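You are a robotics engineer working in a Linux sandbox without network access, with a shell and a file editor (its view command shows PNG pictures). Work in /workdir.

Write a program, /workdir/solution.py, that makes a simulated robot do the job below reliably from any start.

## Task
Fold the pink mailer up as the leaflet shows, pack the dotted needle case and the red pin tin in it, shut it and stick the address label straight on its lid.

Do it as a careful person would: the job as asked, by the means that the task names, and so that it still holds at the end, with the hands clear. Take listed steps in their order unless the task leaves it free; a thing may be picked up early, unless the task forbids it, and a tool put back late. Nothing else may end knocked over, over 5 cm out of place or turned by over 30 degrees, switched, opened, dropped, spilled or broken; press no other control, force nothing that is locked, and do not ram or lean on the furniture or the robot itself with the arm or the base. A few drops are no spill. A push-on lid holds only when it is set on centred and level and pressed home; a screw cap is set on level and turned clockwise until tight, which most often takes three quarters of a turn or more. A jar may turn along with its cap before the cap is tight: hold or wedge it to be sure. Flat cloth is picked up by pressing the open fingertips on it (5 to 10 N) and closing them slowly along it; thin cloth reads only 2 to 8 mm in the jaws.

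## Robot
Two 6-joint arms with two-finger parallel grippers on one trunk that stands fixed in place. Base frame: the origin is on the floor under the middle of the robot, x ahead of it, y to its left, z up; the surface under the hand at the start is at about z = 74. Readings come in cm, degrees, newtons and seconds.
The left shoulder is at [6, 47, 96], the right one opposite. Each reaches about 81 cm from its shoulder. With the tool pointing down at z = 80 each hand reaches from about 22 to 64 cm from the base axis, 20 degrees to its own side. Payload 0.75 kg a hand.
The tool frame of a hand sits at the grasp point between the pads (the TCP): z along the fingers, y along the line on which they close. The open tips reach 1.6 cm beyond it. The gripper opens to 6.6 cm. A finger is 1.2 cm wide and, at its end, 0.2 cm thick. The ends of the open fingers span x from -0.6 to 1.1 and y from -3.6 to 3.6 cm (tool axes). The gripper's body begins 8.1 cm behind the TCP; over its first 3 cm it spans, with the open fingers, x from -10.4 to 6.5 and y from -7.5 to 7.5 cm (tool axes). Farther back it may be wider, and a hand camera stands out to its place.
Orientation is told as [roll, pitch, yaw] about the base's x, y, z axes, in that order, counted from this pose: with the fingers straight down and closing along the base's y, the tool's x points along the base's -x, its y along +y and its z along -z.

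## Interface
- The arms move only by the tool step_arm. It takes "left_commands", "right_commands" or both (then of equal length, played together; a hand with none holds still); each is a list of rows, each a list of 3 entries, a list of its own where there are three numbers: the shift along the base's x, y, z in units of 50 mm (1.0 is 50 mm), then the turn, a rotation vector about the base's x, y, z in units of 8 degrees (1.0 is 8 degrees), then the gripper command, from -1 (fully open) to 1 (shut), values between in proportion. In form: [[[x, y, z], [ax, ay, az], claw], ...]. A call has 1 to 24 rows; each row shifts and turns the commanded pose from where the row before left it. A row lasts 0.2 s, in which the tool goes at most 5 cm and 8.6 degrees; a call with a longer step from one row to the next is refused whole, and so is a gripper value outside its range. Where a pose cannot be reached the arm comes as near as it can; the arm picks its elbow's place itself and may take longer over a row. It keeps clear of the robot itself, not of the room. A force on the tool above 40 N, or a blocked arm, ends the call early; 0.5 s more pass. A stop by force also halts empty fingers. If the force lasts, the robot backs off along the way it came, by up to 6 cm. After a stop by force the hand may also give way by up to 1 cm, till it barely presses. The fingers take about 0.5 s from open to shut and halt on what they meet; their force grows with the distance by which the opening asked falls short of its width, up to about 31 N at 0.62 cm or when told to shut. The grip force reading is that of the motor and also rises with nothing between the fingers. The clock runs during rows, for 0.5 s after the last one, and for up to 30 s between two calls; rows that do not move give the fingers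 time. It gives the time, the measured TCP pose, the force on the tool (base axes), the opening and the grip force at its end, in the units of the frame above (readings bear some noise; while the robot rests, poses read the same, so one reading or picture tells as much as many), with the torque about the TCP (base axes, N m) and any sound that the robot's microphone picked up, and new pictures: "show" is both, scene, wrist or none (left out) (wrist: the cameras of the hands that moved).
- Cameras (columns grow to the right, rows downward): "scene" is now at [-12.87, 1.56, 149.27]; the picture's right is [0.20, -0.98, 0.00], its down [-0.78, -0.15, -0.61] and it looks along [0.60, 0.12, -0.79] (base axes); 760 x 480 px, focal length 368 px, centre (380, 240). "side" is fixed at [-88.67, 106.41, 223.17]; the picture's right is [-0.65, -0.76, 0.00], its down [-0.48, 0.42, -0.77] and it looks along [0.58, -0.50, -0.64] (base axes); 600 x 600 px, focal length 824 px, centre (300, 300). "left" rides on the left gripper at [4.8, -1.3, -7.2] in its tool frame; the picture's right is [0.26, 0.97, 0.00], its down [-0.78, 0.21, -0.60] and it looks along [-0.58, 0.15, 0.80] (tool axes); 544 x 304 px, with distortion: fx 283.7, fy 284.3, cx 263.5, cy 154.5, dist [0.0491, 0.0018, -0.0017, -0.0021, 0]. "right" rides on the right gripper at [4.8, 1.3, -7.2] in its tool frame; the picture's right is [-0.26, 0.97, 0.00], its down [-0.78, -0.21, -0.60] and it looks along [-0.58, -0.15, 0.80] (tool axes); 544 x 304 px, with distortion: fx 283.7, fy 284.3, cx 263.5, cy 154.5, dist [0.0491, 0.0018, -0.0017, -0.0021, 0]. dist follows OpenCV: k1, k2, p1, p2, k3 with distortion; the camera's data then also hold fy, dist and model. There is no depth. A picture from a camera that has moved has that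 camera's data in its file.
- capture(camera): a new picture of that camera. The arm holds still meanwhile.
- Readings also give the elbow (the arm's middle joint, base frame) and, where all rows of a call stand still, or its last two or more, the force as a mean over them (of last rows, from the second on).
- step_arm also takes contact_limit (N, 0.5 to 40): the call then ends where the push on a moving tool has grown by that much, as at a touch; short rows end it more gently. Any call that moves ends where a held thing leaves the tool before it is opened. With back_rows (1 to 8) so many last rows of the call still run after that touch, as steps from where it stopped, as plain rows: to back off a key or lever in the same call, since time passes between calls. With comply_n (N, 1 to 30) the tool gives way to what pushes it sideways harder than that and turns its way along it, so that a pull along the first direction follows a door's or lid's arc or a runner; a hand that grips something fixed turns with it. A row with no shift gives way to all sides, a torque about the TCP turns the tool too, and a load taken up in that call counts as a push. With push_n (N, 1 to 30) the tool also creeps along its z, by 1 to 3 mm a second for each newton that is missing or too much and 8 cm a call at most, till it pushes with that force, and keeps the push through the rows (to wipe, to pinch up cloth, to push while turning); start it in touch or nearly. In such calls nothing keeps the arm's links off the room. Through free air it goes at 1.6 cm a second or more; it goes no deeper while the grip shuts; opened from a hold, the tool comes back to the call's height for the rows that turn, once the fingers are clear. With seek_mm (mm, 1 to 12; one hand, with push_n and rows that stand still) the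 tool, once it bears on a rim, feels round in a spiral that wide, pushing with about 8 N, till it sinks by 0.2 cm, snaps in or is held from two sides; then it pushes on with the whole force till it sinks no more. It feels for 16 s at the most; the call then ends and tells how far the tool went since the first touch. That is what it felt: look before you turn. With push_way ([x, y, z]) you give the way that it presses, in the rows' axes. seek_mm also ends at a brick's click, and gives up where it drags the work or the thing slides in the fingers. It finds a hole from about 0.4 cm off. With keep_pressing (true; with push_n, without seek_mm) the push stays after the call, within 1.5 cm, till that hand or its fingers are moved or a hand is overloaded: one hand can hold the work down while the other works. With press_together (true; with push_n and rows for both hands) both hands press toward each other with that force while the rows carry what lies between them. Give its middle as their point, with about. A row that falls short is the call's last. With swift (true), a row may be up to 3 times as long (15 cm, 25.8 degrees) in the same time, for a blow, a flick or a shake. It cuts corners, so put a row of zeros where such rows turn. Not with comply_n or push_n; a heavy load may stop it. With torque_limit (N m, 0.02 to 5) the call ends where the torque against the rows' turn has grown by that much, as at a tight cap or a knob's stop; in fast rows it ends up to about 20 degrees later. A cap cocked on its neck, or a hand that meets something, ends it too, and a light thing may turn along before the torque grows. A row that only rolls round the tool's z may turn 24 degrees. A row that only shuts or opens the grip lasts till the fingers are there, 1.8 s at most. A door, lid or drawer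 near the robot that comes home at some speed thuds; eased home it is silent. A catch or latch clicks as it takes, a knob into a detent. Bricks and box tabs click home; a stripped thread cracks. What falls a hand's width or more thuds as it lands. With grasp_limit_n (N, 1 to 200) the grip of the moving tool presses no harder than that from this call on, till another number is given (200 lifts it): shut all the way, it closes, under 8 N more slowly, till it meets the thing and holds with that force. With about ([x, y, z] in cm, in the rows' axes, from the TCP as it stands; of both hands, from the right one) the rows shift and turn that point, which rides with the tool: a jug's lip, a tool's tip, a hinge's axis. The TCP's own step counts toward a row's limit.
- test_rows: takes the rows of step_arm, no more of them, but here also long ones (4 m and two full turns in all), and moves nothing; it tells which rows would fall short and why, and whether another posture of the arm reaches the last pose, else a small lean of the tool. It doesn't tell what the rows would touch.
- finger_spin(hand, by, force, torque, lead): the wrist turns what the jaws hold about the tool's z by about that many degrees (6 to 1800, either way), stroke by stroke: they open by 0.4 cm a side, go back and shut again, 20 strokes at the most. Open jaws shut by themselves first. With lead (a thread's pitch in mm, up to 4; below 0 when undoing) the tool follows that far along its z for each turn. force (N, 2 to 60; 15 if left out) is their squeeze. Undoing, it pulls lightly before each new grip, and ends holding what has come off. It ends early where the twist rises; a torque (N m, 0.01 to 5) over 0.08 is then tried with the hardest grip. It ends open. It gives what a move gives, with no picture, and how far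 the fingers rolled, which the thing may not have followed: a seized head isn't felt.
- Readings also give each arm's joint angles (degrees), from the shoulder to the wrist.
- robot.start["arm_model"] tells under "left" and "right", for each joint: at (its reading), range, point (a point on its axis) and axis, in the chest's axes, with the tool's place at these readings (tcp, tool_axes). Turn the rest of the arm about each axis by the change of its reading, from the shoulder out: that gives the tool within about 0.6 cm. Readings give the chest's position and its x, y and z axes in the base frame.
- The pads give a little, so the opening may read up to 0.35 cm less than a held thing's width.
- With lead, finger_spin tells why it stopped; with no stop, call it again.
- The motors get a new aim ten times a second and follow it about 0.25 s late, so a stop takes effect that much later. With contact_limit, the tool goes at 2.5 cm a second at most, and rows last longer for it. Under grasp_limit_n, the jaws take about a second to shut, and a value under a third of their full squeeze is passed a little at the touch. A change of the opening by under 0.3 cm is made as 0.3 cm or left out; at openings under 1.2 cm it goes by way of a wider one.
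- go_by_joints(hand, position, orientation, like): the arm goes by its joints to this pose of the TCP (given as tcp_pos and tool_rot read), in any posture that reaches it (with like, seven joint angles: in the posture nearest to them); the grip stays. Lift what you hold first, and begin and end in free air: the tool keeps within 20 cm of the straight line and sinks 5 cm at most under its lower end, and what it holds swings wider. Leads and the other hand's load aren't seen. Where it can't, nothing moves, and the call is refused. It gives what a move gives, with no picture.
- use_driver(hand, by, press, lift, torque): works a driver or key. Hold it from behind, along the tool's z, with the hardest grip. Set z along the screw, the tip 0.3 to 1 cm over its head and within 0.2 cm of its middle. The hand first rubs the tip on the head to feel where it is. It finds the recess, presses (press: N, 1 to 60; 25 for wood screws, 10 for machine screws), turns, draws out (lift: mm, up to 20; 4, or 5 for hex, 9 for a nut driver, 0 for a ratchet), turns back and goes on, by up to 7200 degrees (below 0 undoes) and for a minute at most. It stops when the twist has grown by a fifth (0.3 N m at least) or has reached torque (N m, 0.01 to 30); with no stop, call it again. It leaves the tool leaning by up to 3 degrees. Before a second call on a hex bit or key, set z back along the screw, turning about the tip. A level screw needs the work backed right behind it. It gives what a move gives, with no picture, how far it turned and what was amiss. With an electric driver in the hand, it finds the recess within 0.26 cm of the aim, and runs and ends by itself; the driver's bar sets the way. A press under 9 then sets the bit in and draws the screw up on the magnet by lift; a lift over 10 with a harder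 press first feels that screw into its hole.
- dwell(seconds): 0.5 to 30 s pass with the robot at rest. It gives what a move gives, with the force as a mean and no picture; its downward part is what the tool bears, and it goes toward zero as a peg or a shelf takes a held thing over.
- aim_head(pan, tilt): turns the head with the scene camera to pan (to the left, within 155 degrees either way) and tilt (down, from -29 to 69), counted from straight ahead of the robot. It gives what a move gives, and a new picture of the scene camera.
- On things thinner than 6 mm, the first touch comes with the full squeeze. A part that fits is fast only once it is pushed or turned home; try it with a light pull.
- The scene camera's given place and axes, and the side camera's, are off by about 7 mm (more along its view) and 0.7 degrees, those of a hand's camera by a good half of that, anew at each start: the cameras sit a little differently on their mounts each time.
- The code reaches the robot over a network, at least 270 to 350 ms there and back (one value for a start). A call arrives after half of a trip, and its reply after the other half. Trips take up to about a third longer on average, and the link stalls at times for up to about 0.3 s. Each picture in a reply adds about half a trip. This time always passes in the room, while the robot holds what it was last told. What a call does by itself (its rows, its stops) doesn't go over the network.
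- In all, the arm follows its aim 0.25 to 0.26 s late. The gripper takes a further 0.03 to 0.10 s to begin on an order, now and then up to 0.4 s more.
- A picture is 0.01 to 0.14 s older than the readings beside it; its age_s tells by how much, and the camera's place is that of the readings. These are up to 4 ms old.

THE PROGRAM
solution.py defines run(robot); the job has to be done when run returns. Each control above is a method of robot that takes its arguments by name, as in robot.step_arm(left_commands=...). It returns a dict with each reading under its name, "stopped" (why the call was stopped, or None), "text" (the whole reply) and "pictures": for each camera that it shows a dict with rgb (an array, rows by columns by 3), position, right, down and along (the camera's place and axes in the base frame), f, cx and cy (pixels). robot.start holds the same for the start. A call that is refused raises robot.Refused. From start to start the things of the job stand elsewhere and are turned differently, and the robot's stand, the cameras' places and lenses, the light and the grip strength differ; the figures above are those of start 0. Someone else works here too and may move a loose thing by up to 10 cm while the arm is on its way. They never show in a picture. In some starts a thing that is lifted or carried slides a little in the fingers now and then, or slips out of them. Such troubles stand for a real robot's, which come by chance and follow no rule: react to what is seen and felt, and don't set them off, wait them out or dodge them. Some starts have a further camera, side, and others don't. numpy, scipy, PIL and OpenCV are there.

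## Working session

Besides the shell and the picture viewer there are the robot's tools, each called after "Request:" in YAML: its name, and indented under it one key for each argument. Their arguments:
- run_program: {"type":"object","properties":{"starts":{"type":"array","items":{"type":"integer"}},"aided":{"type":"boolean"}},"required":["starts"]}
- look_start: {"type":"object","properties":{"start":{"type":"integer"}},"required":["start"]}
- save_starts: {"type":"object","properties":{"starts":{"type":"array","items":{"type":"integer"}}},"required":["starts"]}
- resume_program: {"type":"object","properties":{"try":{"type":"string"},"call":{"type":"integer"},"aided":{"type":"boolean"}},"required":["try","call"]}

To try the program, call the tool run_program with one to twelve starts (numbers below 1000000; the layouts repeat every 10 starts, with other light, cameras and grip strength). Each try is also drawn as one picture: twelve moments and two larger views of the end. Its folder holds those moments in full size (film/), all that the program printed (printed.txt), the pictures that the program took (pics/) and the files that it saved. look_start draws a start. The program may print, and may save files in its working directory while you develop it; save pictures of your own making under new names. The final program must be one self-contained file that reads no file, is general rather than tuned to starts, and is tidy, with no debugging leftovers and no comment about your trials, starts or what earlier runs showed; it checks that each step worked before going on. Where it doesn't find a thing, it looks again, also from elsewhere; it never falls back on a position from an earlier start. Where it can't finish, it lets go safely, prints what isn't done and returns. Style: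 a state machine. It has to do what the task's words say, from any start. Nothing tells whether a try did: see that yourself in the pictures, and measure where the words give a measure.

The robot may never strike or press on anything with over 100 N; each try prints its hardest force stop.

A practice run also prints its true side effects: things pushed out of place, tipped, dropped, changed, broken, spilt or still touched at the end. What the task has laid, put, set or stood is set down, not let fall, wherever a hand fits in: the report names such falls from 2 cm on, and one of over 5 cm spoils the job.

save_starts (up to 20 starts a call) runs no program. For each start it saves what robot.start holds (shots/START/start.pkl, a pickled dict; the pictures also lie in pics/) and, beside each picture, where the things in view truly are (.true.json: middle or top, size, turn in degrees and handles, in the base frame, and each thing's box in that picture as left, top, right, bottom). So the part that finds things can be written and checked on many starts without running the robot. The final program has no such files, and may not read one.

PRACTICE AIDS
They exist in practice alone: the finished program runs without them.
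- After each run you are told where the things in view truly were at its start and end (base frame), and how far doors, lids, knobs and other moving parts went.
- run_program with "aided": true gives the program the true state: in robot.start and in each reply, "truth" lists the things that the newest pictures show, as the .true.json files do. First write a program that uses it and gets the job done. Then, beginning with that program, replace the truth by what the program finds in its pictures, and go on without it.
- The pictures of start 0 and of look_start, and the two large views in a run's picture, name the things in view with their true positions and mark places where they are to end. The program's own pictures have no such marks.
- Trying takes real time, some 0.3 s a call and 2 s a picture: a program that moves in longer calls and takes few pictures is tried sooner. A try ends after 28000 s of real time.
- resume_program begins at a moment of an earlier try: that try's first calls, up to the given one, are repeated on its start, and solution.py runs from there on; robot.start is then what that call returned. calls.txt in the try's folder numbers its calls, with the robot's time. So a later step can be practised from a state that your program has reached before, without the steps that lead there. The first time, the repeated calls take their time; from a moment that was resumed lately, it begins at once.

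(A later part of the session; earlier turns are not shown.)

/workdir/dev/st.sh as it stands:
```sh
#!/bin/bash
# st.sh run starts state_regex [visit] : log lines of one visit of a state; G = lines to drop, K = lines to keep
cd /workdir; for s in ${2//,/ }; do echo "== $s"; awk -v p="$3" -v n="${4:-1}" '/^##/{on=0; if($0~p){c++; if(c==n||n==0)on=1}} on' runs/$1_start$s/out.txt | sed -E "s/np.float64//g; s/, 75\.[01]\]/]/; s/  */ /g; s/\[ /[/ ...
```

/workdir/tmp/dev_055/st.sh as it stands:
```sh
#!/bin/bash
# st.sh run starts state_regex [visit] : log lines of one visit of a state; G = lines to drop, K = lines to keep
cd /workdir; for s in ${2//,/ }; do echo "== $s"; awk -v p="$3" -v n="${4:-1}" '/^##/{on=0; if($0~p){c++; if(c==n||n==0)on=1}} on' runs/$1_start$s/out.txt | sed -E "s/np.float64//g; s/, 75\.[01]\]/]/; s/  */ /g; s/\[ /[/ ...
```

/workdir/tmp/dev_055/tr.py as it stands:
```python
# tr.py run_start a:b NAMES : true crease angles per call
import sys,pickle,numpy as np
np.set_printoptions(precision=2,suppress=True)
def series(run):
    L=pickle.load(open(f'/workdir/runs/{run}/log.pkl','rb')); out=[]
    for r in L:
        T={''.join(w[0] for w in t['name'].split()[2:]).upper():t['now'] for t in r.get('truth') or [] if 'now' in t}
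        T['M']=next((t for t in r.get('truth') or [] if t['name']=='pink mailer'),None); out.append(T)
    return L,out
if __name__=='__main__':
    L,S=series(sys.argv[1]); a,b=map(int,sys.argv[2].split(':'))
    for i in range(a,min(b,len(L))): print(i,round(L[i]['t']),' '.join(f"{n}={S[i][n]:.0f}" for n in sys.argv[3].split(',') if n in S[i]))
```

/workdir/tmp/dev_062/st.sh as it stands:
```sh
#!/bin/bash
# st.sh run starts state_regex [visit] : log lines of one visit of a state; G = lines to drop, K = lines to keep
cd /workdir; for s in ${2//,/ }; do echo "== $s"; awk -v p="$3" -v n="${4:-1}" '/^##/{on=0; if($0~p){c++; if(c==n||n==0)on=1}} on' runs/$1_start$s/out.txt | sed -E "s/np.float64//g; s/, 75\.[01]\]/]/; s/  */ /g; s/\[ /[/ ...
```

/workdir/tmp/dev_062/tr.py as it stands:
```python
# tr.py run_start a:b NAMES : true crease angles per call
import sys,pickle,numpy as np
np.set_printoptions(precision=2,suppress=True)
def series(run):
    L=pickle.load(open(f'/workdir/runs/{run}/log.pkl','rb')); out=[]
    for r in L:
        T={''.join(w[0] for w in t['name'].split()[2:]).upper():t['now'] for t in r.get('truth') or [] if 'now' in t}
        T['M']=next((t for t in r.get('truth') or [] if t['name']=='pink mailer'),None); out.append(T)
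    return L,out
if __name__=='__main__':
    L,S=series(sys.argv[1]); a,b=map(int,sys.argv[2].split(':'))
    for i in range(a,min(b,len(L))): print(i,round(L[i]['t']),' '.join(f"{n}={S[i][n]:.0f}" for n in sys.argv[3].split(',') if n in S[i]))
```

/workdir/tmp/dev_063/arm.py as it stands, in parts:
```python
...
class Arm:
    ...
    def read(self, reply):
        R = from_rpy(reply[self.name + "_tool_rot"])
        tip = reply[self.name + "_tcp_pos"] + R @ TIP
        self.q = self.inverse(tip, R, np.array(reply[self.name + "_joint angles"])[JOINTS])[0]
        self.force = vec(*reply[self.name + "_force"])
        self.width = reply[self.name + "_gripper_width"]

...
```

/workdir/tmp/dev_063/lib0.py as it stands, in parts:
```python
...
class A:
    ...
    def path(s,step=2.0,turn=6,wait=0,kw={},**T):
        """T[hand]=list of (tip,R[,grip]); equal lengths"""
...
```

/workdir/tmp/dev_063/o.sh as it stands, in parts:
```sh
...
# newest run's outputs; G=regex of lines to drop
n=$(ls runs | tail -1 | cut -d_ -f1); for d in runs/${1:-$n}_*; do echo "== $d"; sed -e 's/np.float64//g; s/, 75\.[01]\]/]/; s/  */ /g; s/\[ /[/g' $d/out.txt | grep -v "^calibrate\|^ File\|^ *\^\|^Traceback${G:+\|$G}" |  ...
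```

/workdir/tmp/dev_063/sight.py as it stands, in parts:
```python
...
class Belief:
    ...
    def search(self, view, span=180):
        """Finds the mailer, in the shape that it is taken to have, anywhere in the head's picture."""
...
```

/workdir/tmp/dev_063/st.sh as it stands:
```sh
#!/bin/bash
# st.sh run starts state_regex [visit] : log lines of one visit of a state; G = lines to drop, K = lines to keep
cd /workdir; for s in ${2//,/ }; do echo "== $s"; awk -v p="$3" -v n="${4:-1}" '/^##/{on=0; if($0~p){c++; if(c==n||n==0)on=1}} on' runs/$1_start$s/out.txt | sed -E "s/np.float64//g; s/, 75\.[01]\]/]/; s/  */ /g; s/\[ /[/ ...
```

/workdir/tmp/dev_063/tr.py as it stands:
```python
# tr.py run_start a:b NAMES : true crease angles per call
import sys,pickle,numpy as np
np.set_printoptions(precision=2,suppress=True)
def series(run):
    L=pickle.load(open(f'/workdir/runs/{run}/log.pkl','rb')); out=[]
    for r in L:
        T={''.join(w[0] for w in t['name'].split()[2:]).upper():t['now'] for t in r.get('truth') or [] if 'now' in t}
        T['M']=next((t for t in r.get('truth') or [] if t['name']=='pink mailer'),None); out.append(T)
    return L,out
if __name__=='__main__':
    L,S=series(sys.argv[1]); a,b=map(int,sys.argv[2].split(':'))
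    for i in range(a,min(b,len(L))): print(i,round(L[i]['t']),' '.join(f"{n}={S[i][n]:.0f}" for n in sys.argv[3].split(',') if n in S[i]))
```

```bash
cd /workdir; cat > tmp/w1.py <<'P'
import sys,re; sys.path.insert(0,'dev')
from tr import series
for s in list(range(40,52)):
    run=f'064_start{s}'; L,S=series(run); txt=open(f'runs/{run}/out.txt').read()
    n=lambda st:int(re.search(r'## '+st+r' n (\d+)',txt).group(1))
    marks=[n('fold the front wall'),n('fold the back wall'),n('fold the left ears'),n('fold the right ears'),n('square the walls'),n('raise the left side'),n('crease the left rim'),n('fold the left side')]
    out=[]
    for w in ('BW','FW'):
        row=[]
        for a,b in zip(marks[:-1],marks[1:]):
            v=[round(S[i][w]) for i in range(a+1,b+1) if w in S[i]]
            row.append(f'{v[0]}>{max(v)}>{v[-1]}' if v else '-')
        out.append(w+' '+' '.join(row[1:] if w=='BW' else row))
    print(s,' | '.join(out))
P
python3 tmp/w1.py; G="guess\|shown" W=200 N=40 dev/st.sh 064 45 "raise the left|crease the left" 1;  G="guess\|shown" W=200 N=40 dev/st.sh 064 45 "crease the left" 1
```

```text
40 BW 0>143>82 82>82>75 75>80>73 73>91>83 82>82>80 80>80>80 | FW 15>150>87 - 86>88>82 82>85>83 83>83>83 83>83>82 82>82>82
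41 BW 0>143>82 82>82>75 75>80>75 75>92>83 82>82>82 82>84>83 | FW 25>152>88 - 87>87>83 83>88>84 84>84>84 84>84>83 83>84>84
42 BW 1>143>82 82>82>74 74>81>74 74>92>83 82>82>81 81>82>82 | FW 14>150>87 - 87>87>83 83>88>83 83>83>83 83>83>82 82>83>83
43 BW 1>143>82 82>82>74 74>80>74 74>91>81 81>81>80 80>84>82 | FW 14>150>87 - 86>86>83 83>84>82 82>92>87 87>87>85 85>85>83
44 BW 0>143>82 82>82>75 75>80>74 74>91>83 82>82>81 81>82>82 | FW 19>157>90 - 90>90>86 86>88>85 85>85>85 85>85>84 84>84>82
45 BW 0>144>83 83>83>75 75>82>75 75>91>82 82>82>81 81>81>63 | FW 18>149>86 - 86>88>82 82>86>79 79>92>87 87>87>83 83>83>69
46 BW 0>143>82 82>82>75 75>80>74 74>91>82 82>82>80 80>81>81 | FW 15>155>89 - 89>89>85 85>87>84 84>84>84 84>84>83 83>83>82
47 BW 0>141>81 81>81>73 73>80>72 72>91>80 80>80>78 78>79>79 | FW 15>146>84 - 84>84>81 81>82>80 80>92>85 85>85>83 83>83>82
48 BW 0>141>81 81>81>74 74>80>73 73>92>81 81>81>80 80>81>81 | FW 22>148>86 - 86>86>82 82>84>82 82>92>87 86>86>84 84>84>82
49 BW 0>143>82 82>82>74 74>80>73 73>92>82 82>82>81 81>83>82 | FW 17>147>85 - 84>85>82 82>84>80 80>92>86 86>86>84 84>84>83
50 BW 0>143>82 82>82>74 74>80>74 74>92>82 82>82>81 81>81>81 | FW 15>148>86 - 85>85>82 82>83>83 83>83>83 83>83>82 82>82>81
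51 BW 0>143>82 82>82>74 74>80>75 75>92>82 82>82>82 82>84>82 | FW 21>153>88 - 87>88>84 84>86>84 84>84>84 84>84>84 84>84>84
== 45
## raise the left side n 151 t 483
 press [0. 0. -15.75] [-0.9 -1.1 20.] | M[37.0, -1.6]-90 BW=82 FW=87 LBE=82 LFE=80 LIW=16 RBE=85 RFE=81 ROW=8
 raise [-0.01 -0.04 0.11] [2.1 0.2 -1.7] | M[37.0, -1.6]-90 BW=82 FW=87 LBE=82 LFE=80 LIW=33 LOW=15 LWT=9 RBE=85 RFE=81 ROW=8
 raise [0.13 -0.04 -0.24] [-2.3 3.5 1.8] | M[37.0, -1.6]-90 BW=81 FW=83 LBE=90 LIW=28 LOW=90 LWT=8 RBE=85 RFE=81 ROW=8
look 0.94 | M[37.0, -1.6]-90 LBE=84 LFE=80 LIW=18 LOW=43 RFE=81 RIW=20 ROW=8
 n 159 t 504 [37.12 -1.63 75.22] -90.2 {front: 84, back: 82, lid: -4, Ro: 7, Ri: 21, Rfe: 82, Rbe: 86, Lo: 44, Lr: 5, Li: 21, Lfe: 79, Lbe: 83}
== 45
## crease the left rim n 159 t 504
 press [0. 0. -17.05] [-1.2 -1.7 23.] | M[37.0, -1.6]-90 BW=81 FW=83 LFE=80 LIW=18 LOW=43 RBE=85 RFE=81 ROW=8
 on rim [-0.04 0.24 0.14] [0.5 1.1 8.1] | M[37.0, -1.6]-90 BW=80 FW=81 LBE=98 LFE=98 LIW=32 LOW=92 LWT=14 RBE=85 RFE=81 ROW=8
 press [-0.01 -2. -40.97] [2.1 -1.6 13.4] | M[37.0, -1.6]-90 BW=80 FW=81 LBE=88 LFE=88 LIW=18 LOW=86 LWT=2 RBE=85 RFE=81 ROW=8
 broken [-2.74 -1.88 -4.13] [0.4 9. 22.6] | M[37.0, -1.6]-90 BW=80 FW=81 LBE=90 LFE=90 LIW=18 LOW=90 LWT=2 RBE=85 RFE=81 ROW=8
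 press [-0.01 -2. -57.42] [1.9 1.4 27.2] | M[37.0, -1.6]-90 BW=67 FW=68 LBE=139 LFE=140 LIW=18 LOW=104 LWT=5 RBE=85 RFE=81 ROW=8
 creased [-2.46 -1.86 -4.26] [2.9 -1.1 29.1] | M[37.0, -1.6]-90 BW=64 FW=65 LBE=134 LFE=136 LIW=18 LOW=104 LWT=5 RBE=85 RFE=81 ROW=8
look 0.77 | M[37.0, -1.6]-90 LBE=85 LFE=84 LIW=18 LOW=59 RFE=81 RIW=20 ROW=8
 n 176 t 541 [36.69 -1.71 75.22] -88.6 {front: 76, back: 83, lid: -4, Ro: 7, Ri: 21, Rfe: 83, Rbe: 85, Lo: 57, Lr: 5, Li: 20, Lfe: 79, Lbe: 83}
```

```bash
cd /workdir; for r in 062_start3{0,1,2,3,4,6,7,8} 064_start{40,41,42,43,44,45,46,47,48,49,50,51}; do for side in left right; do echo -n "${r#*start} ${side:0:1} "; awk -v p="^## crease the $side" '/^##/{on=0; if($0~p){c++; if(c==1)on=1}} on' runs/$r/out.txt | grep -a -E "on rim|broken|creased|press \[.* -2\.|press \[.*  2\." | sed -E 's/M\[[^]]*\]//; s/ [LR][BF]E=[0-9]+//g; s/ [BF]W=[0-9]+//g; s/  */ /g; s/\[ /[/g' | python3 -c "
import sys,re
S='$side'[0].upper(); o=[]
for l in sys.stdin:
    g=lambda n:(re.search(S+n+r'=(-?\d+)',l) or [0,'-'])[1]
    v=re.findall(r'\[([^]]*)\]',l)
    o.append((l.split()[0][:3]+' '+(' '.join(v[0].split()[::2]) if 'press' not in l else v[0].split()[2]))+f' {g(\"OW\")}/{g(\"WT\")}/{g(\"IW\")}')
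print(' | '.join(o))"; done; done
```

```text
30 l on 0.14 0.11 92/20/42 | bro 0.27 -0.32 90/68/24 | cre 0.13 -0.24 89/83/25
30 r on -0.23 0.18 90/9/58 | bro -0.33 0.1 90/16/70 | cre -0.02 -0.31 84/88/25
31 l pre -12.9 35/-/28 | on 0.22 0.14 90/13/57 | bro 0.48 0.01 92/27/59 | cre 0.11 -0.25 87/85/36
31 r on -0.06 0.2 90/17/36 | bro -0.22 -0.36 90/66/24 | cre 0.13 -0.39 88/99/19
32 l on 0.06 0.17 93/13/40 | pre -13.45 82/68/28 | bro 0.11 -0.43 88/79/19 | pre -30.35 90/80/23 | cre 0.17 -0.19 90/80/23
32 r on 0.6 -0.29 90/6/14 | pre -10.15 90/5/14 | bro 0.52 -0.13 91/15/14 | pre -23.52 91/22/14 | cre 0.39 0.28 91/23/14
33 l on 0.13 0.17 91/15/42 | pre -6.7 90/20/44 | bro 0.36 -0.18 91/52/34 | pre -28.85 88/80/30 | cre 0.11 -0.31 87/86/26
33 r pre -10.43 42/2/19 | on -0.1 0.26 90/16/38 | pre -7.52 90/21/40 | bro -0.37 -0.27 90/61/26 | pre -28.4 88/99/17 | cre -0.02 -0.39 88/99/17
34 l on 0.1 0.07 89/10/65 | pre -10.9 88/13/72 | bro 0.4 0.03 92/22/64 | pre -28.92 87/80/37 | cre 0.1 -0.26 87/82/37
34 r on -0.31 0.02 90/10/61 | pre -12.32 86/14/73 | bro -0.46 -0.05 90/26/61 | pre -30.87 85/86/35 | cre -0.01 -0.45 85/87/34
36 l pre -12.45 31/-/34 | on 0.12 0.08 89/10/64 | pre -12.18 88/13/73 | bro 0.59 -0.05 92/34/55 | pre -31.02 87/81/48 | cre 0.22 -0.34 88/84/47
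36 r on -0.2 0.18 90/10/53 | bro -0.33 0.01 90/18/68 | cre 0. -0.37 83/90/21
37 l on 0.26 0.1 90/12/52 | pre -12.1 87/18/68 | bro 0.63 -0.43 90/64/44 | pre -34.62 88/85/46 | cre 0.15 -0.44 88/87/46
37 r on -0.1 0.03 90/10/60 | pre -11.05 86/14/74 | bro -0.34 -0.07 90/27/60 | pre -28.25 84/87/29 | cre 0.09 -0.41 84/89/24
38 l pre -9.9 42/-/16 | on -0.01 0.27 92/13/37 | pre -7. 91/27/42 | bro 0.26 -0.19 91/58/32 | pre -27.95 90/80/28 | cre 0.15 -0.22 89/86/26
38 r pre -10.05 42/-/18 | on -0.05 0.29 90/16/35 | pre -7.15 90/22/36 | bro -0.39 -0.31 90/68/22 | pre -29.6 88/99/19 | cre -0.13 -0.32 88/99/19
40 l on 0.22 0.15 90/10/56 | bro 0.35 -0.03 91/14/71 | cre -0.07 -0.35 83/78/31
40 r 
41 l on 0.16 0.21 92/19/39 | bro 0.33 -0.19 90/67/25 | cre 0.18 -0.22 90/90/23
41 r on -0.07 0.23 90/14/44 | bro -0.5 -0.19 90/61/31 | cre -0.16 -0.32 88/97/18
42 l pre -12.45 43/-/19 | on 0.02 0.19 92/19/34 | pre -4. 92/19/34 | bro 0.26 -0.08 92/50/32 | pre -27.72 90/80/25 | cre 0.12 -0.14 90/86/23
42 r on -0.1 0.3 90/15/37 | pre -6.25 90/15/38 | bro -0.46 -0.23 90/64/25 | pre -29.08 86/94/16 | cre 0. -0.32 86/95/15
43 l on 0.1 0.22 91/15/41 | pre -16.45 77/83/19 | bro 0.11 -0.49 86/84/15 | pre -31.47 87/81/20 | cre 0.08 -0.25 87/83/19
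43 r on -0.2 0.26 90/20/33 | pre -9.7 90/27/34 | bro -0.23 -0.38 90/70/20 | pre -27.87 88/98/17 | cre -0.03 -0.4 88/98/17
44 l on 0.2 0.11 90/9/58 | pre -12.1 88/14/72 | bro 0.44 -0.06 92/29/58 | pre -30.2 84/80/31 | cre -0.07 -0.26 84/82/28
44 r on -0.21 0.14 90/9/62 | pre -8.88 88/13/71 | bro -0.39 0.07 90/25/61 | pre -29.23 83/88/26 | cre 0.02 -0.32 83/90/20
45 l on -0.04 0.14 92/14/32 | pre -40.97 86/2/18 | bro -2.74 -4.13 90/2/18 | pre -57.42 104/5/18 | cre -2.46 -4.26 104/5/18
45 r 
46 l on 0.16 0.22 91/17/36 | pre -12.47 83/69/24 | bro 0.27 -0.49 89/80/16 | pre -30.05 89/80/21 | cre 0.14 -0.2 89/82/20
46 r on -0.14 0.2 90/15/33 | pre -7.23 90/19/34 | bro -0.32 -0.37 90/58/26 | pre -35. 88/98/14 | cre -0.08 -0.47 88/99/14
47 l on 0.32 0.17 90/11/57 | pre -13.07 86/15/74 | bro 0.44 0.05 92/14/70 | pre -32.38 84/75/34 | cre 0.07 -0.21 84/76/32
47 r 
48 l pre -8.48 33/-/30 | on 0.15 0.2 91/11/57 | pre -12.62 88/15/72 | bro 0.49 -0.16 91/50/50 | pre -32.67 87/81/45 | cre 0.15 -0.32 87/83/44
48 r on -0.15 0.14 90/14/54 | pre -6.7 90/15/59 | bro -0.5 -0.19 90/63/33 | pre -29. 88/98/26 | cre -0.25 -0.31 88/98/26
49 l on 0.2 0.04 91/14/61 | bro 0.49 -0.07 92/44/45 | cre 0.32 -0.24 89/87/34
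49 r on 0.72 -0.28 90/6/17 | bro 0.63 -0.07 91/17/16 | cre 0.34 -0.29 90/99/16
50 l on 0.3 -0.04 90/13/60 | pre -12.32 89/14/71 | bro 0.57 -0.11 93/25/60 | pre -33.12 87/80/44 | cre 0.27 -0.41 87/82/44
50 r on -0.17 0.1 90/9/57 | bro -0.53 -0.32 90/54/47 | cre -0.03 -0.42 84/91/19
51 l pre -11.4 37/2/23 | on 0.1 0.16 92/20/46 | pre -10.68 88/49/37 | bro 0.31 -0.21 90/68/26 | pre -29.3 90/84/27 | cre 0.2 -0.2 90/90/25
51 r on -0.12 0.19 90/9/60 | pre -9.03 88/13/72 | bro -0.51 -0.09 90/46/50 | pre -28.92 85/90/27 | cre -0.08 -0.29 85/90/25
```

```bash
cd /workdir; grep -a -E "^##|^     n |^head|^calib|^place|glance" runs/064_start45/out.txt | sed -E "s/np.float64//g; s/  */ /g; s/'//g" | cut -c1-170 | head -40; grep -a -E "^     n " runs/064_start4[0-9]/out.txt runs/064_start5[01]/out.txt | awk '{print $1, $8}' | sed 's/\]//; s/runs.064_//; s/.out.txt://' | awk '{a[$1]=a[$1]" "$2} END{for(k in a) print k, substr(a[k],1,150)}' | sort
```

```text
head 1.0 [ 39.02 -8.84 75.23 -89.9 ] | M[39.4, -9.0, 75.0]-90/0 
calibrate [0.97 0.99 0.94 1. 0.95 0.95 1. 0.98 1. 0.93] | M[39.4, -9.0, 75.0]-90/0 
## place the mailer n 7 t 27
place (array([36.92, 1.47, 75.19]), -90) right right (inner, 1) | M[39.4, -9.0, 75.0]-90/0 
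 glance 1.0 [-0. 0.13 -0. ] 0.1 | M[39.4, -9.0, 75.0]-90/0 
 n 31 t 98 [37.48 4.65 75.2 ] -93.4 {Ro: 10, Ri: 23}
## place the mailer n 31 t 98
place (array([36.92, 1.47, 75.2 ]), -90) left left (back ear, -1) | M[37.4, 4.7, 75.1]-93/0 RIW=21 ROW=10
 glance 0.98 [ 0.02 0.02 -0.01] -0.0 | M[37.4, 4.7, 75.1]-93/0 
 n 57 t 173 [37.01 0.98 75.21] -90.3 {Ro: 10, Ri: 23, Lbe: 44}
## lift the flaps n 57 t 173
 glance 1.0 [-0.21 -0.08 0.02] 0.4 | M[36.9, 0.9, 75.1]-90/0 RIW=21 ROW=10
 glance 1.0 [-0.43 0.13 0.01] -0.5 | M[37.0, 1.0, 75.1]-90/0 FW=18 LBE=45 RIW=21 ROW=10
 n 82 t 246 [37.35 0.03 75.25] -90.1 {front: 17, Ro: 10, Ri: 22, Li: 5, Lbe: 43}
## place the mailer n 82 t 246
## lift the flaps n 82 t 246
 glance 0.91 [ 0.1 0.09 -0. ] 0.1 | M[37.2, 0.1, 75.1]-90/0 FW=18 LBE=44 ROW=10
 n 96 t 289 [37.38 -0.81 75.24] -90.1 {front: 17, Ro: 10, Ri: 22, Li: 19, Lbe: 44}
## fold the front wall n 96 t 289
 n 106 t 323 [37.97 -1.15 75.24] -86.5 {front: 86, Ro: 8, Ri: 22, Rfe: -15, Li: 19, Lfe: -15, Lbe: 43}
## fold the back wall n 106 t 323
 n 117 t 363 [37.35 -1.71 75.25] -91.0 {front: 86, back: 83, Ro: 5, Ri: 22, Rfe: -15, Rbe: -6, Li: 19, Lfe: -15, Lbe: 5}
## fold the left ears n 117 t 363
 n 129 t 407 [37.3 -1.74 75.24] -91.1 {front: 82, back: 77, lid: -2, Ro: 6, Ri: 22, Rfe: -15, Rbe: -7, Li: 19, Lfe: 79, Lbe: 83}
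## fold the right ears n 129 t 407
 n 140 t 450 [37.25 -1.84 75.23] -91.7 {front: 79, back: 76, lid: -3, Ro: 7, Ri: 22, Rfe: 81, Rbe: 86, Li: 18, Lfe: 79, Lbe: 84}
## square the walls n 140 t 450
 n 151 t 483 [37.12 -1.62 75.22] -90.2 {front: 88, back: 83, lid: -3, Ro: 7, Ri: 21, Rfe: 82, Rbe: 86, Li: 18, Lfe: 80, Lbe: 82}
## raise the left side n 151 t 483
 n 159 t 504 [37.12 -1.63 75.22] -90.2 {front: 84, back: 82, lid: -4, Ro: 7, Ri: 21, Rfe: 82, Rbe: 86, Lo: 44, Lr: 5, Li: 21, Lfe: 79, Lbe: 83}
## crease the left rim n 159 t 504
 n 176 t 541 [36.69 -1.71 75.22] -88.6 {front: 76, back: 83, lid: -4, Ro: 7, Ri: 21, Rfe: 83, Rbe: 85, Lo: 57, Lr: 5, Li: 20, Lfe: 79, Lbe: 83}
## crease the left rim n 176 t 541
 n 193 t 581 [37.08 -1.65 75.21] -89.9 {front: 70, back: 64, lid: -3, Ro: 7, Ri: 21, Rfe: 83, Rbe: 86, Lo: 59, Lr: 5, Li: 20, Lfe: 80, Lbe: 84}
## crease the left rim n 193 t 581
 n 208 t 617 [37.14 -1.68 75.21] -90.0 {front: 70, back: 64, lid: -3, Ro: 8, Ri: 21, Rfe: 82, Rbe: 85, Lo: 58, Lr: 48, Li: 36, Lfe: 80, Lbe: 85}
## fold the left side n 208 t 617
 n 224 t 668 [34.32 1.59 75.21] -92.0 {front: 70, back: 66, lid: -2, Ro: 8, Ri: 21, Rfe: 81, Rbe: 85, Lo: 52, Lr: 39, Lfe: 81, Lbe: 85}
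 n 240 t 714 [34.04 2.26 75.2 ] -92.2 {front: 73, back: 68, lid: -2, Ro: 9, Ri: 20, Rfe: 81, Rbe: 85, Lo: 62, Lr: 42, Li: 65, Lfe: 81, Lbe: 85}
## crease the left rim n 240 t 714
start40  75.18 75.21 75.2 75.2 75.19 75.17 75.16 75.15 75.15 75.14 75.13 75.13 75.13 75.12 75.11 75.11 75.11 75.17 75.17 75.16 75.16 75.16
start41  75.04 75.04 75.04 75.03 75.03 75.02 75. 74.99 74.99 74.98 74.97 74.96 74.95 74.94 74.93 74.92 74.94 74.95 74.96 74.97 74.98 74.98 74.99 74.98
start42  74.95 74.95 74.94 74.94 74.94 74.93 74.92 74.91 74.9 74.9 74.89 74.88 74.87 74.87 74.86 74.85 74.87 74.88 74.89 74.89 74.9 74.9 74.91 74.92 74.94
start43  75.15 75.16 75.16 75.16 75.16 75.15 75.14 75.13 75.12 75.11 75.1 75.09 75.08 75.07 75.06 75.06 75.05 75.06 75.06 75.07 75.07 75.07 75.08 75.09
start44  75.18 75.18 75.17 75.16 75.16 75.14 75.14 75.14 75.14 75.13 75.12 75.11 75.11 75.1 75.11 75.1 75.1 75.1 75.09 75.1 75.1 75.1 75.11 75.11 75.12 75.12 
start45  75.2 75.21 75.25 75.24 75.24 75.25 75.24 75.23 75.22 75.22 75.22 75.21 75.21 75.21 75.2 75.2 75.19 75.19 75.25 75.25 75.25 75.24
start46  75.22 75.25 75.24 75.25 75.25 75.24 75.23 75.22 75.22 75.22 75.21 75.21 75.2 75.2 75.2 75.19 75.2 75.19 75.19 75.2
start47  75.07 75.08 75.07 75.07 75.07 75.05 75.04 75.04 75.04 75.03 75.03 75.03 75.03 75.02 75.03 75.03 75.08 75.07 75.07 75.06 75.06
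start48  75.11 75.08 75.06 75.08 75.06 75.04 75.04 75.03 75.02 75.03 75.03 75.03 75.02 75.03 75.04 75.05 75.06 75.07 75.08 75.08 75.08 75.08 75.08 75.06 75.03
start49  74.98 75. 74.99 74.98 74.99 74.98 74.97 74.97 74.96 74.96 74.95 74.95 74.94 74.93 74.93 74.93 74.99 75.04 75.08 75.1 75.13 75.13 75.13 75.13
start50  75.25 75.26 75.25 75.25 75.25 75.25 75.24 75.24 75.23 75.23 75.22 75.21 75.21 75.2 75.19 75.2 75.2 75.2 75.2 75.2 75.2 75.2 75.2
start51  74.91 74.92 74.91 74.92 74.93 74.93 74.91 74.89 74.89 74.87 74.87 74.87 74.87 74.86 74.85 74.85 74.86 74.86 74.86 74.86 74.87 74.85 74.87 74.88 74.88
```

```bash
cd /workdir; G="guess\|shown" W=210 N=70 dev/st.sh 064 46 "wing|tuck" 0
```

```text
== 46
## fold the left wing n 242 t 728
 side held 0.84 [-2.2 -1.4 8.9] | M[34.6, -1.1]-91 BW=89 FW=89 LWT=94 RBE=89 RFE=89 RIW=86 ROW=90 RWT=94
 wing 0.17 | M[34.6, -1.1]-91 FW=90 LLW=-3 LWT=94 RBE=90 RFE=90 RIW=86 ROW=90 RWT=94
 wing [0.01 -0.11 -0.07] [-1.8 2.8 0.1] 0.17 | M[34.5, -1.0]-91 FW=90 LLW=68 LWT=94 RBE=90 RFE=90 RIW=86 ROW=90 RWT=94
 wing [0.06 0.1 0.06] [-2. 3.6 2.5] 0.17 | M[34.5, -1.0]-91 FW=90 LLW=128 LWT=94 RBE=90 RFE=90 RIW=86 ROW=90 RWT=94 TF=-11
look 0.98 | M[34.5, -1.0]-91 LBE=89 LFE=89 LIW=86 LLW=73 LOW=90 LWT=94 RFE=89 RIW=86 ROW=90 RWT=93
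 n 256 t 767 [34.67 -1.12 75.19] -90.6 {front: 89, back: 91, lid: -3, Ro: 90, Rr: 78, Ri: 101, Rfe: 90, Rbe: 90, Rw: -3, Lo: 90, Lr: 77, Li: 101, Lfe: 90, Lbe: 90, Lw: 73}
## fold the right wing n 256 t 767
 side held 0.84 [-2.3 2.9 9.4] | M[34.5, -0.9]-91 BW=90 FW=90 LBE=90 LFE=90 LIW=87 LLW=73 LOW=90 LWT=93 RWT=93
 wing 0.17 | M[34.5, -0.9]-91 BW=90 FW=90 LBE=90 LFE=90 LIW=87 LLW=73 LOW=90 LWT=93 RBE=89 RLW=-2 RWT=93
 wing [-0.14 -0.18 -0.18] [-2.3 -1.3 -1.6] 0.17 | M[34.5, -1.1, 75.2]-92/1 FW=90 LBE=90 LFE=90 LIW=87 LLW=73 LOW=90 LWT=94 RLW=68 ROW=90 RWT=93
 wing [-0.34 -0.09 -0.2] [-1.3 -1.8 1.1] 0.17 | M[34.5, -1.1, 75.2]-92/1 FW=90 LBE=90 LFE=90 LIW=86 LLW=73 LOW=90 LWT=94 L=-2 RLW=128 RWT=93 TF=-10
 tuck 0.17 | M[34.5, -1.1]-92 BW=90 FW=90 LBE=90 LFE=90 LIW=87 LLW=73 LOW=90 LWT=94 RLW=73
 tuck [-0.1 -0.14 0.21] [-3.1 -2.2 5.2] 0.17 | M[34.6, -1.1]-91 BW=86 FW=90 LBE=89 LFE=89 LIW=87 LLW=73 LOW=90 LWT=94 L=-16 RLW=73 TF=58
 tuck [-0.12 0.17 0.59] [0.3 -0.3 5.2] 0.17 | M[34.7, -1.1]-91 BW=87 FW=90 LBE=89 LFE=89 LIW=87 LLW=73 LOW=90 LWT=94 L=-38 RLW=73 TF=115
look 0.98 | M[34.6, -1.1]-91 LBE=89 LFE=89 LIW=86 LLW=73 LOW=90 LWT=93 RFE=89 RIW=86 RLW=73 ROW=90 RWT=93
 n 277 t 827 [34.81 -1.25 75.2] -90.7 {front: 89, back: 92, lid: -15, tuck: 64, Ro: 90, Rr: 78, Ri: 101, Rfe: 90, Rbe: 90, Rw: 72, Lo: 90, Lr: 77, Li: 101, Lfe: 90, Lbe: 90, Lw: 72}
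## fold the tuck n 277 t 827
## square the wings n 277 t 827
 wings [0.2 -0.09 -0.13] [0.14 0.17 0.] 3.33 3.29 | M[34.5, -0.7]-89 LBE=89 LIW=86 LLW=120 LOW=90 LWT=93 L=-15 RBE=89 RLW=95 ROW=90 RWT=93 TF=60
 wings [0.06 0.01 -0.34] [0.01 0.21 -0.13] 2.27 2.31 | M[34.3, 1.0]-89 BW=91 LBE=89 LLW=154 LWT=93 L=-17 RBE=89 RIW=86 RLW=96 ROW=90 RWT=93 TF=53
 wings [-0.22 0.22 -0.42] [-0.02 -0.1 -0.12] 1.19 1.33 | M[34.0, 2.0]-93 BW=90 LBE=89 LLW=169 LWT=93 L=-19 RBE=89 RIW=86 RLW=104 ROW=90 RWT=93 TF=47
head 0.34 [28.93 27.23 75.2 -16.65] | M[27.7, 30.7]-162 FW=90 LFE=89 LIW=86 LLW=32 LOW=90 LWT=93 RFE=89 RLW=72 RWT=93 TF=51
head 0.64 [28.09 31.18 75.2 -146.65] | M[27.7, 30.7]-162 FW=90 LFE=89 LIW=86 LLW=32 LOW=90 LWT=93 RFE=89 RLW=72 RWT=93 TF=51
head 0.57 [29.86 31.93 75.2 -149.65] | M[27.7, 30.7]-162 FW=90 LFE=89 LIW=86 LLW=32 LOW=90 LWT=93 RFE=89 RLW=72 RWT=93 TF=51
head 0.64 [28.59 31.63 75.2 -146.65] | M[27.7, 30.7]-162 FW=90 LFE=89 LIW=86 LLW=32 LOW=90 LWT=93 RFE=89 RLW=72 RWT=93 TF=51
head 0.62 [29.92 32.1 75.2 -152.65] | M[27.7, 30.7]-162 FW=90 LFE=89 LIW=86 LLW=32 LOW=90 LWT=93 RFE=89 RLW=72 RWT=93 TF=51
head 0.6 [29.25 31.51 75.2 -148.65] | M[27.7, 30.7]-162 FW=90 LFE=89 LIW=86 LLW=32 LOW=90 LWT=93 RFE=89 RLW=72 RWT=93 TF=51
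END square the wings {place the mailer: 2, lift the flaps: 2} 920
real 1818
```

```bash
cd /workdir; G="guess\|shown\|press" W=210 N=48 X='s/ [LR](BE|FE|IW|OW|WT)=[0-9]+//g; s/[LR](o|r|i|fe|be): [0-9]+, //g' dev/st.sh 064 44 "right wing|tuck" 0
```

```text
== 44
## fold the right wing n 257 t 783
 side held 0.85 [-1.1 3.4 10.7] | M[35.6, -1.1]-90 BW=90 FW=90 LLW=73
 wing 0.19 | M[35.6, -1.2]-90 BW=90 FW=90 LLW=73 RLW=-2
 wing [-0.11 -0.17 -0.2] [-1.3 -1.5 -0.9] 0.19 | M[35.6, -1.2]-90/1 FW=90 LLW=73 RLW=68
 wing [-0.29 -0.15 -0.18] [-1.9 -3.5 0.7] 0.19 | M[35.6, -1.2]-90/1 FW=90 LLW=73 L=-2 RLW=128 TF=-11
 tuck 0.18 | M[35.7, -1.3]-90 BW=90 FW=90 LLW=73 RLW=73
 tuck [-0.08 -0.17 0.24] [-2.6 -0.9 4.5] 0.19 | M[35.8, -1.3]-89 BW=86 FW=90 LLW=73 L=-15 RLW=73 TF=56
 tuck [-0.2 0.2 0.79] [1.9 2.7 6.9] 0.18 | M[35.9, -1.3]-88 BW=88 FW=90 LLW=73 L=-38 RLW=73 TF=115
 ! 273 right hand out of reach, approached as far as the arm can: row 2 (row 2: the arm would meet the other arm; short by 0.6 cm and 2.0 degrees)
 ! 274 right hand out of reach, approached as far as the arm can: row 1 (row 1: the arm would meet the other arm; short by 1.3 cm and 4.0 degrees)
 ! 275 right hand out of reach, approached as far as the arm can: row 1 (row 1: the arm would meet the other arm; short by 2.2 cm and 6.0 degrees)
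 ! 276 right hand out of reach, approached as far as the arm can: row 1 (row 1: the arm would meet the other arm; short by 2.5 cm and 8.0 degrees)
 ! 277 right hand out of reach, approached as far as the arm can: row 1 (row 1: the arm would meet the other arm; short by 1.8 cm and 5.0 degrees)
 ! 278 right hand out of reach, approached as far as the arm can: row 1 (row 1: the arm would meet the other arm; short by 1.7 cm and 5.0 degrees)
 ! 279 right hand out of reach, approached as far as the arm can: row 1 (row 1: the arm would meet the other arm; short by 1.6 cm and 5.0 degrees)
 ! 280 right hand out of reach, approached as far as the arm can: row 1 (row 1: the arm would meet the other arm; short by 1.8 cm and 5.0 degrees)
 ! 281 right hand out of reach, approached as far as the arm can: row 1 (row 1: the arm would meet the other arm; short by 1.6 cm and 5.0 degrees)
STOP out of reach | M[35.9, -1.3]-88 BW=88 FW=90 LLW=72 L=-33 RLW=73 TF=106
## fold the right wing n 281 t 838
look 0.91 | M[35.6, 1.0]-88 LLW=72 RLW=69
 n 284 t 848 [35.38 1.09 75.1] -87.1 {front: 92, back: 93, lid: -15, Rw: 69, Lw: 71}
 front held left 0.24 4 4 | M[35.9, 1.0]-88 BW=91 FW=90
look 0.94 | M[36.2, -0.7]-88 LLW=72 RLW=69
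 n 291 t 868 [36.05 -0.57 75.1] -89.0 {front: 94, back: 93, lid: -16, Rw: 68, Lw: 72}
 side held 0.85 [0. 1.4 7.1] | M[36.4, -0.8]-89 BW=91 FW=91 LLW=72 RLW=69
 wing 0.19 | M[36.4, -0.8]-89 FW=91 LLW=72 L=-15 RLW=69 TF=65
 wing [0.03 -0.02 -0.52] [-2.5 -2.9 -0.5] 0.18 | M[36.4, -0.9]-89 FW=91 LLW=72 L=-16 RLW=101 TF=47
 wing [-0.15 0.37 0.15] [-2.2 -5.6 3.1] 0.34 | M[36.1, -0.9, 75.4]-91/3 FW=91 LLW=72 L=-25 RLW=124 TF=27
 ! 302 right hand out of reach, approached as far as the arm can: row 11 (row 11: the arm is stretched; short by 0.1 cm and 3.0 degrees)
 tuck 0.0 | M[36.2, -0.9]-90 BW=90 FW=91 LLW=72 L=-18 RLW=73 TF=68
look 0.95 | M[36.2, -0.9]-90 LLW=72 RLW=73
 n 309 t 917 [36.01 -0.74 75.1] -90.1 {front: 92, back: 92, lid: -15, Rw: 72, Lw: 72}
## fold the tuck n 309 t 917
 tuck 0.0 | M[36.2, -0.9]-90 BW=90 FW=91 LLW=72 L=-14 RLW=73 TF=60
look 0.96 | M[36.2, -0.9]-90 LLW=72 RLW=73
 n 319 t 942 [36. -0.79 75.11] -90.0 {front: 91, back: 92, lid: -15, Rw: 72, Lw: 72}
## fold the tuck n 319 t 942
 tuck 0.0 | M[36.2, -1.0]-90 BW=90 FW=90 LLW=72 L=-14 RLW=73 TF=60
look 0.96 | M[36.2, -1.0]-90 LLW=72 RLW=73
 n 328 t 966 [36.02 -0.81 75.11] -89.8 {front: 91, back: 92, lid: -15, Rw: 72, Lw: 72}
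## fold the tuck n 328 t 966
 tuck 0.0 | M[36.2, -1.0]-90 BW=90 FW=90 LLW=72 L=-14 RLW=73 TF=60
 ! 335 right hand out of reach, approached as far as the arm can: row 5 (row 5: the arm is stretched; short by 1.2 cm and 0.0 degrees)
look 0.95 | M[36.2, -1.0]-90 LLW=72 RLW=73
 n 337 t 989 [36.02 -0.83 75.12] -89.9 {front: 90, back: 92, lid: -15, Rw: 72, Lw: 72}
## fold the tuck n 337 t 989
 tuck 0.0 | M[36.2, -1.0]-90 BW=90 FW=90 LLW=72 L=-14 RLW=73 TF=60
 ! 344 right hand out of reach, approached as far as the arm can: row 5 (row 5: the arm is stretched; short by 1.1 cm and 0.0 degrees)
```

```bash
cd /workdir; export X='s/ [LR](BE|FE|IW|OW|WT)=[0-9]+//g; s/[LR](o|r|i|fe|be): [0-9]+, //g; s/ [BF]W=(89|90|91)//g; s/\] \[[^]]*\] \[[^]]*\]/]/'; G="guess\|shown\|press" W=150 N=26 dev/st.sh 064 42,48 "square the wings|shut the lid" 0 | grep -v "^## square"
```

```text
== 42
 wings [0.15 -0.14 -0.23] [-0.06 -0.15 0.] 3.31 3.29 | M[34.8, -1.1]-89 LLW=112 L=-14 RLW=111 TF=60
 wings [0.01 -0.07 -0.26] [-0.15 0.04 -0.08] 2.27 2.3 | M[34.7, -1.1]-88 LLW=143 L=-16 RLW=144 TF=60
 wings [0.05 -0.22 -0.41] [0.11 0. -0.11] 1.26 1.13 | M[34.3, -1.2]-88/1 LLW=164 L=-16 RLW=166 TF=60
look 0.98 | M[34.7, -1.2]-89 LLW=91 RLW=91
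 n 299 t 907 [35.08 -1.84 74.9] -89.4 {front: 89, back: 91, lid: -17, tuck: 64, Rw: 96, Lw: 90}
## shut the lid n 299 t 907
 ! 303 stopped in row 15 (right hand): the held thing left the tool; the commanded pose is now the measured one
 ! 304 stopped in row 3 (right hand): the held thing left the tool; the commanded pose is now the measured one
 steer [0.22 1.28 1.33] 6.1 | M[34.5, -1.3]-89 LLW=91 L=32 RLW=91 TF=62
 steer [0.16 1.12 1.1] 6.25 | M[34.5, -1.3]-89 LLW=91 L=34 RLW=91 TF=60
 steer [0.08 1.36 1.54] 5.0 | M[34.6, -1.3]-89 LLW=91 L=27 RLW=91 TF=87
 steer [0.02 1.33 1.5] 5.02 | M[34.6, -1.3]-89 LLW=91 L=28 RLW=91 TF=87
 ! 310 stopped in row 3 (right hand):  41 N
STOP stopped in row 3 (right hand):  41 N
 wings [-0.05 0.15 -0.21] [-0.03 -0.08 -0.09] 3.02 2.92 | M[33.5, -1.5]-93 LLW=126 L=16 RLW=125
 wings [0.08 0.04 -0.27] [-0.07 -0.09 -0.17] 2.03 2.09 | M[33.1, -1.6]-93 LLW=154 L=12 RLW=153 TF=64
 wings [-0.17 0.17 -0.3] [0.03 0. -0.17] 1.1 1.28 | M[32.7, -1.7, 75.2]-93/1 LLW=170 L=9 RLW=167 TF=64
look 0.93 | M[33.0, -1.8]-93 LLW=97 RLW=96
 n 322 t 975 [33.39 -2.49 74.92] -93.9 {front: 91, back: 93, lid: 7, tuck: 64, Rw: 95, Lw: 93}
## shut the lid n 322 t 975
 steer [0.26 0.1 0.11] 6.1 | M[33.0, -1.9]-93 LLW=97 L=53 RLW=96 TF=86
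 steer [0.26 0.43 -0.05] 4.63 | M[33.0, -1.9]-93 LLW=97 L=53 RLW=96 TF=124
 steer [0.28 0.44 -0.06] 4.52 | M[33.0, -1.9]-93 LLW=97 L=53 RLW=96 TF=125
 ! 329 stopped in row 3 (right hand): the held thing left the tool; the commanded pose is now the measured one
== 48
 wings [0.12 -0.08 -0.21] [-0.16 -0.12 -0.17] 3.29 3.31 | M[35.3, -1.4]-93 LLW=113 L=-15 RLW=112 TF=59
 wings [0.08 -0.04 -0.43] [0. -0.05 -0.21] 2.28 2.3 | M[35.2, -1.4]-93 LLW=144 L=-16 RLW=143 TF=59
 wings [0.03 -0.08 -0.48] [0.09 -0.08 -0.3] 0.96 1.27 | M[35.1, -1.5]-92 LLW=168 L=-16 RLW=163 TF=59
look 0.98 | M[35.4, -1.4]-93 LLW=91 RLW=90
 n 285 t 875 [35.29 -0.98 75.08] -92.1 {front: 89, back: 91, lid: -16, tuck: 64, Rw: 90, Lw: 97}
## shut the lid n 285 t 875
 steer [0.17 0.67 1.07] 6.12 | M[35.4, -1.4]-93 LLW=91 L=40 RLW=90 TF=91
 steer [0.12 0.75 0.31] 6.26 | M[35.4, -1.4]-93 LLW=91 L=43 RLW=90 TF=95
 ! 290 stopped in row 3 (right hand): the held thing left the tool; the commanded pose is now the measured one
 steer [-0.12 -1.53 -1.25] 4.66 | M[35.4, -1.5]-93 LLW=91 L=73 RLW=90 TF=89
 steer [-0.01 -0.44 -0.62] 4.66 | M[36.1, -1.4]-89 LLW=91 L=71 RLW=90 TF=90
 steer [0.04 0.49 0.4] 4.01 | M[36.5, -1.3]-86 LLW=91 L=68 RLW=90 TF=93
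 steer [0.13 0.25 -0.14] 3.98 | M[36.5, -1.3]-86 LLW=91 L=70 RLW=90 TF=90
 ! 298 stopped in row 6 (right hand): the held thing left the tool; the commanded pose is now the measured one
 steer [0.48 0.42 -0.17] 3.19 | M[36.6, -1.3]-86 LLW=91 L=76 RLW=90 TF=86
 steer [0.11 0.54 0.12] 3.22 | M[36.6, -1.3]-86 LLW=91 L=74 RLW=90 TF=87
 lid [0.26 0.39 -0.47] [-1. -3. -0.1] 4.2 | M[36.6, -1.3]-85 LLW=91 L=81 RLW=90 TF=64
 lid [0.21 0.46 0.56] [-0.1 -5.6 18.8] 4.08 | M[36.6, -1.3]-85 LLW=91 L=87 TF=36
 down [2.68 -3.9 6.24] [0.2 -3. 18.2] | M[36.6, -1.3]-85 LLW=91 L=87 TF=33
 left | M[36.6, -1.3]-85 LLW=91 L=53 RLW=90 TF=51
look 0.97 | M[36.6, -1.3]-85 LLW=91 RLW=90
 n 306 t 922 [36.55 -0.87 75.08] -85.0 {front: 89, back: 92, lid: 53, tuck: 51, Rw: 90, Lw: 90}
 wings [0.02 0.01 -0.44] [0.06 -0.02 -0.06] 3.1 3.0 | M[36.8, -1.4]-86 LLW=121 L=-2 RLW=120 TF=62
 wings [0.17 -0.19 -0.28] [-0.22 -0.12 -0.16] 2.04 2.23 | M[36.5, -1.5]-85 LLW=150 L=-4 RLW=148 TF=62
```

```bash
cd /workdir; export X='s/ [LR](BE|FE|IW|OW|WT)=[0-9]+//g; s/[LR](o|r|i|fe|be): [0-9]+, //g; s/ [BF]W=(89|90|91)//g; s/\] \[[^]]*\] \[[^]]*\]/]/; s/M\[[^]]*\]//; s/stopped in row.*held thing.*/slip/'; K="steer\|lid \[\|down\|STOP\|^ n \|slip\|reach" W=110 N=13 dev/st.sh 064 41,43,49,51 "shut the lid" 1; K="steer\|lid \[\|down\|STOP\|^ n \|slip\|reach\|left" W=110 N=13 dev/st.sh 064 42,48 "shut the lid" 2
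```

```text
== 41
 steer [0.16 0.19 0.02] 6.0 | -89 LLW=90 L=51 RLW=90 TF=91
 steer [0.31 0.18 0.14] 4.56 | -89 LLW=90 L=52 RLW=90 TF=122
 steer [0.12 0.65 0.02] 4.34 | -89 LLW=90 L=49 RLW=90 TF=129
 ! 305 slip
 steer [0.41 0.57 0.01] 3.96 | -90 LLW=90 L=55 RLW=90 TF=130
 steer [0.4 0.52 0.] 4.01 | -90 LLW=90 L=55 RLW=90 TF=129
 ! 309 slip
 ! 310 slip
 steer [0.36 0.7 -0.15] 3.02 | -93 LLW=90 L=70 RLW=90 TF=140
 steer [0.38 0.39 -0.1] 3.02 | -94 LLW=90 L=70 RLW=90 TF=140
 lid [-0.14 -0.01 -0.25] [-1.1 -1.3 1.5] 4.25 | -94 LLW=90 L=76 RLW=90 TF=100
 lid [-0.09 -0.03 0.07] [1.3 0. 10.7] 4.22 | -94 LLW=90 L=91 RLW=90 TF=88
 down [2.39 -4.39 5.76] [0.9 -0.1 10.4] | -94 LLW=90 L=91 RLW=90 TF=88
== 43
 ! 311 slip
 steer [0.15 0.58 1.12] 6.01 | -90 LLW=90 L=40 RLW=90 TF=93
 steer [0.09 -0.15 -0.94] 5.97 | -90 LLW=90 L=60 RLW=90 TF=84
 steer [-0.01 -0.34 -0.26] 4.52 | -90 LLW=90 L=60 RLW=90 TF=115
 steer [-0.17 -0.01 -0.01] 4.52 | -90 LLW=90 L=58 RLW=90 TF=119
 steer [0.05 0.55 0.17] 3.9 | -90 LLW=90 L=55 RLW=90 TF=126
 steer [0.16 0.34 0.11] 3.96 | -90 LLW=90 L=55 RLW=90 TF=124
 ! 320 slip
 steer [0.52 0.81 -0.01] 2.98 | -90 LLW=90 L=69 RLW=90 TF=131
 steer [0.57 0.66 -0.12] 3.0 | -90 LLW=90 L=70 RLW=90 TF=129
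 lid [0.02 0.06 -0.24] [-0.4 -2.1 1.7] 4.26 | -90 LLW=90 L=77 RLW=90 TF=100
 lid [0.13 0.05 -0.11] [0.7 -0.1 8.4] 4.24 | -90 LLW=90 L=91 TF=88
 down [2.63 -4.31 5.58] [0.3 0.2 9.5] | -90 LLW=90 L=91 TF=88
== 49
 steer [0.24 0.02 0.03] 5.97 | -91 LLW=93 L=52 RLW=91 TF=86
 steer [0.3 0.22 0.18] 4.64 | -90 LLW=93 L=53 RLW=91 TF=120
 steer [0.27 0.34 -0.11] 4.41 | -90 LLW=93 L=52 RLW=91 TF=124
 steer [0.29 0.72 0.25] 3.94 | -91 LLW=93 L=52 RLW=91 TF=129
 steer [0.32 0.42 -0.08] 3.98 | -91 LLW=93 L=56 RLW=91 TF=126
 ! 314 slip
 ! 315 slip
 steer [0.36 0.55 -0.4] 2.96 | -92 LLW=92 L=72 RLW=91 TF=133
 steer [0.13 -0.14 -0.17] 3.2 | -92 LLW=92 L=72 RLW=91 TF=117
 lid [0.08 0.2 -0.3] [0.1 -1.6 2.1] 4.17 | -92 LLW=92 L=77 RLW=91 TF=100
 lid [0.1 0.22 -0.11] [1.1 -2.7 8.4] 4.17 | -92 LLW=92 L=91 RLW=91 TF=88
 down [2.58 -4.12 5.61] [1.3 0.6 11.5] | -92 LLW=92 L=91 RLW=91 TF=88
 n 322 t 977 [34.9 -0.99 75.13] -91.8 {front: 90, back: 92, lid: 86, tuck: 92, Rw: 90, Lw: 90}
== 51
 ! 315 slip
 steer [0.1 0.3 0.08] 6.0 | -90 LLW=92 L=48 RLW=91 TF=95
 steer [0.25 0.09 -0.04] 6.02 | -90 LLW=92 L=51 RLW=91 TF=92
 steer [0.13 -0.11 -0.25] 4.56 | -90 LLW=92 L=56 RLW=91 TF=121
 steer [0.01 0.22 0.03] 4.54 | -90 LLW=92 L=52 RLW=91 TF=124
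 steer [0.19 0.61 0.14] 3.96 | -90 LLW=92 L=53 RLW=91 TF=130
 steer [0.39 0.4 0.08] 3.98 | -90 LLW=92 L=55 RLW=91 TF=127
 ! 323 slip
 steer [0.37 0.87 -0.17] 3.22 | -90 LLW=92 L=69 RLW=91 TF=134
 steer [0.42 0.56 0.07] 3.24 | -90 LLW=92 L=68 RLW=91 TF=129
 lid [0.04 0.11 -0.23] [-0.3 -0.7 2.2] 4.22 | -90 LLW=92 L=77 RLW=91 TF=100
 lid [0.15 0.02 -0.01] [-0.2 -1.6 10.] 4.2 | -90 LLW=92 L=91 TF=88
 down [2.64 -4.33 5.69] [-0.3 -1.5 10.9] | -90 LLW=92 L=91 TF=88
== 42
 steer [0.26 0.1 0.11] 6.1 | -93 LLW=97 L=53 RLW=96 TF=86
 steer [0.26 0.43 -0.05] 4.63 | -93 LLW=97 L=53 RLW=96 TF=124
 steer [0.28 0.44 -0.06] 4.52 | -93 LLW=97 L=53 RLW=96 TF=125
 ! 329 slip
 steer [0.26 0.75 -0.05] 3.89 | -93 LLW=97 L=57 RLW=96 TF=130
 steer [0.34 0.53 -0.01] 3.91 | -93 LLW=97 L=58 RLW=96 TF=128
 ! 333 slip
 ! 334 slip
 steer [0.21 0.31 0.03] 3.08 | -95 LLW=97 L=72 RLW=96 TF=126
 steer [0.21 0.09 -0.22] 3.08 | -95 LLW=97 L=74 RLW=96 TF=123
 lid [0.14 0.1 -0.28] [-0.6 -1.1 2.] 4.25 | -95 LLW=97 L=80 RLW=96 TF=98
 lid [0.24 0.02 0.14] [0.9 -2.9 10.5] 4.21 | -95 LLW=97 L=91 TF=88
 down [2.73 -4.43 5.69] [-1. -3.6 13.] | -95 LLW=97 L=91 TF=88
== 48
 steer [0.18 -0.04 -0.08] 5.9 | -86 LLW=95 L=54 RLW=95 TF=83
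 steer [0.2 -0.07 0.01] 4.37 | -86 LLW=95 L=56 RLW=95 TF=120
 steer [0.31 0.37 0.05] 3.94 | -86 LLW=95 L=57 RLW=95 TF=124
 steer [0.32 0.25 -0.03] 3.98 | -86 LLW=95 L=57 RLW=95 TF=122
 ! 335 slip
 steer [0.52 0.8 -0.22] 2.42 | -86 LLW=95 L=73 RLW=95 TF=141
 steer [0.57 0.49 -0.09] 3.24 | -86 LLW=95 L=70 RLW=95 TF=124
 lid [0.09 0.08 -0.21] [-0.6 -1. 1.7] 4.2 | -86 LLW=95 L=77 RLW=95 TF=101
 lid [0.18 0.05 -0.11] [1.6 -1.9 5.6] 4.18 | -86 LLW=95 L=91 TF=88
 down [2.68 -4.22 5.68] [0. -1.9 12.1] | -86 LLW=95 L=91 TF=88
 left | -86 LLW=95 L=91 RLW=95 TF=88
 n 344 t 1035 [36.71 -1.06 75.06] -85.4 {front: 90, back: 91, lid: 86, tuck: 92, Rw: 90, Lw: 90}
```

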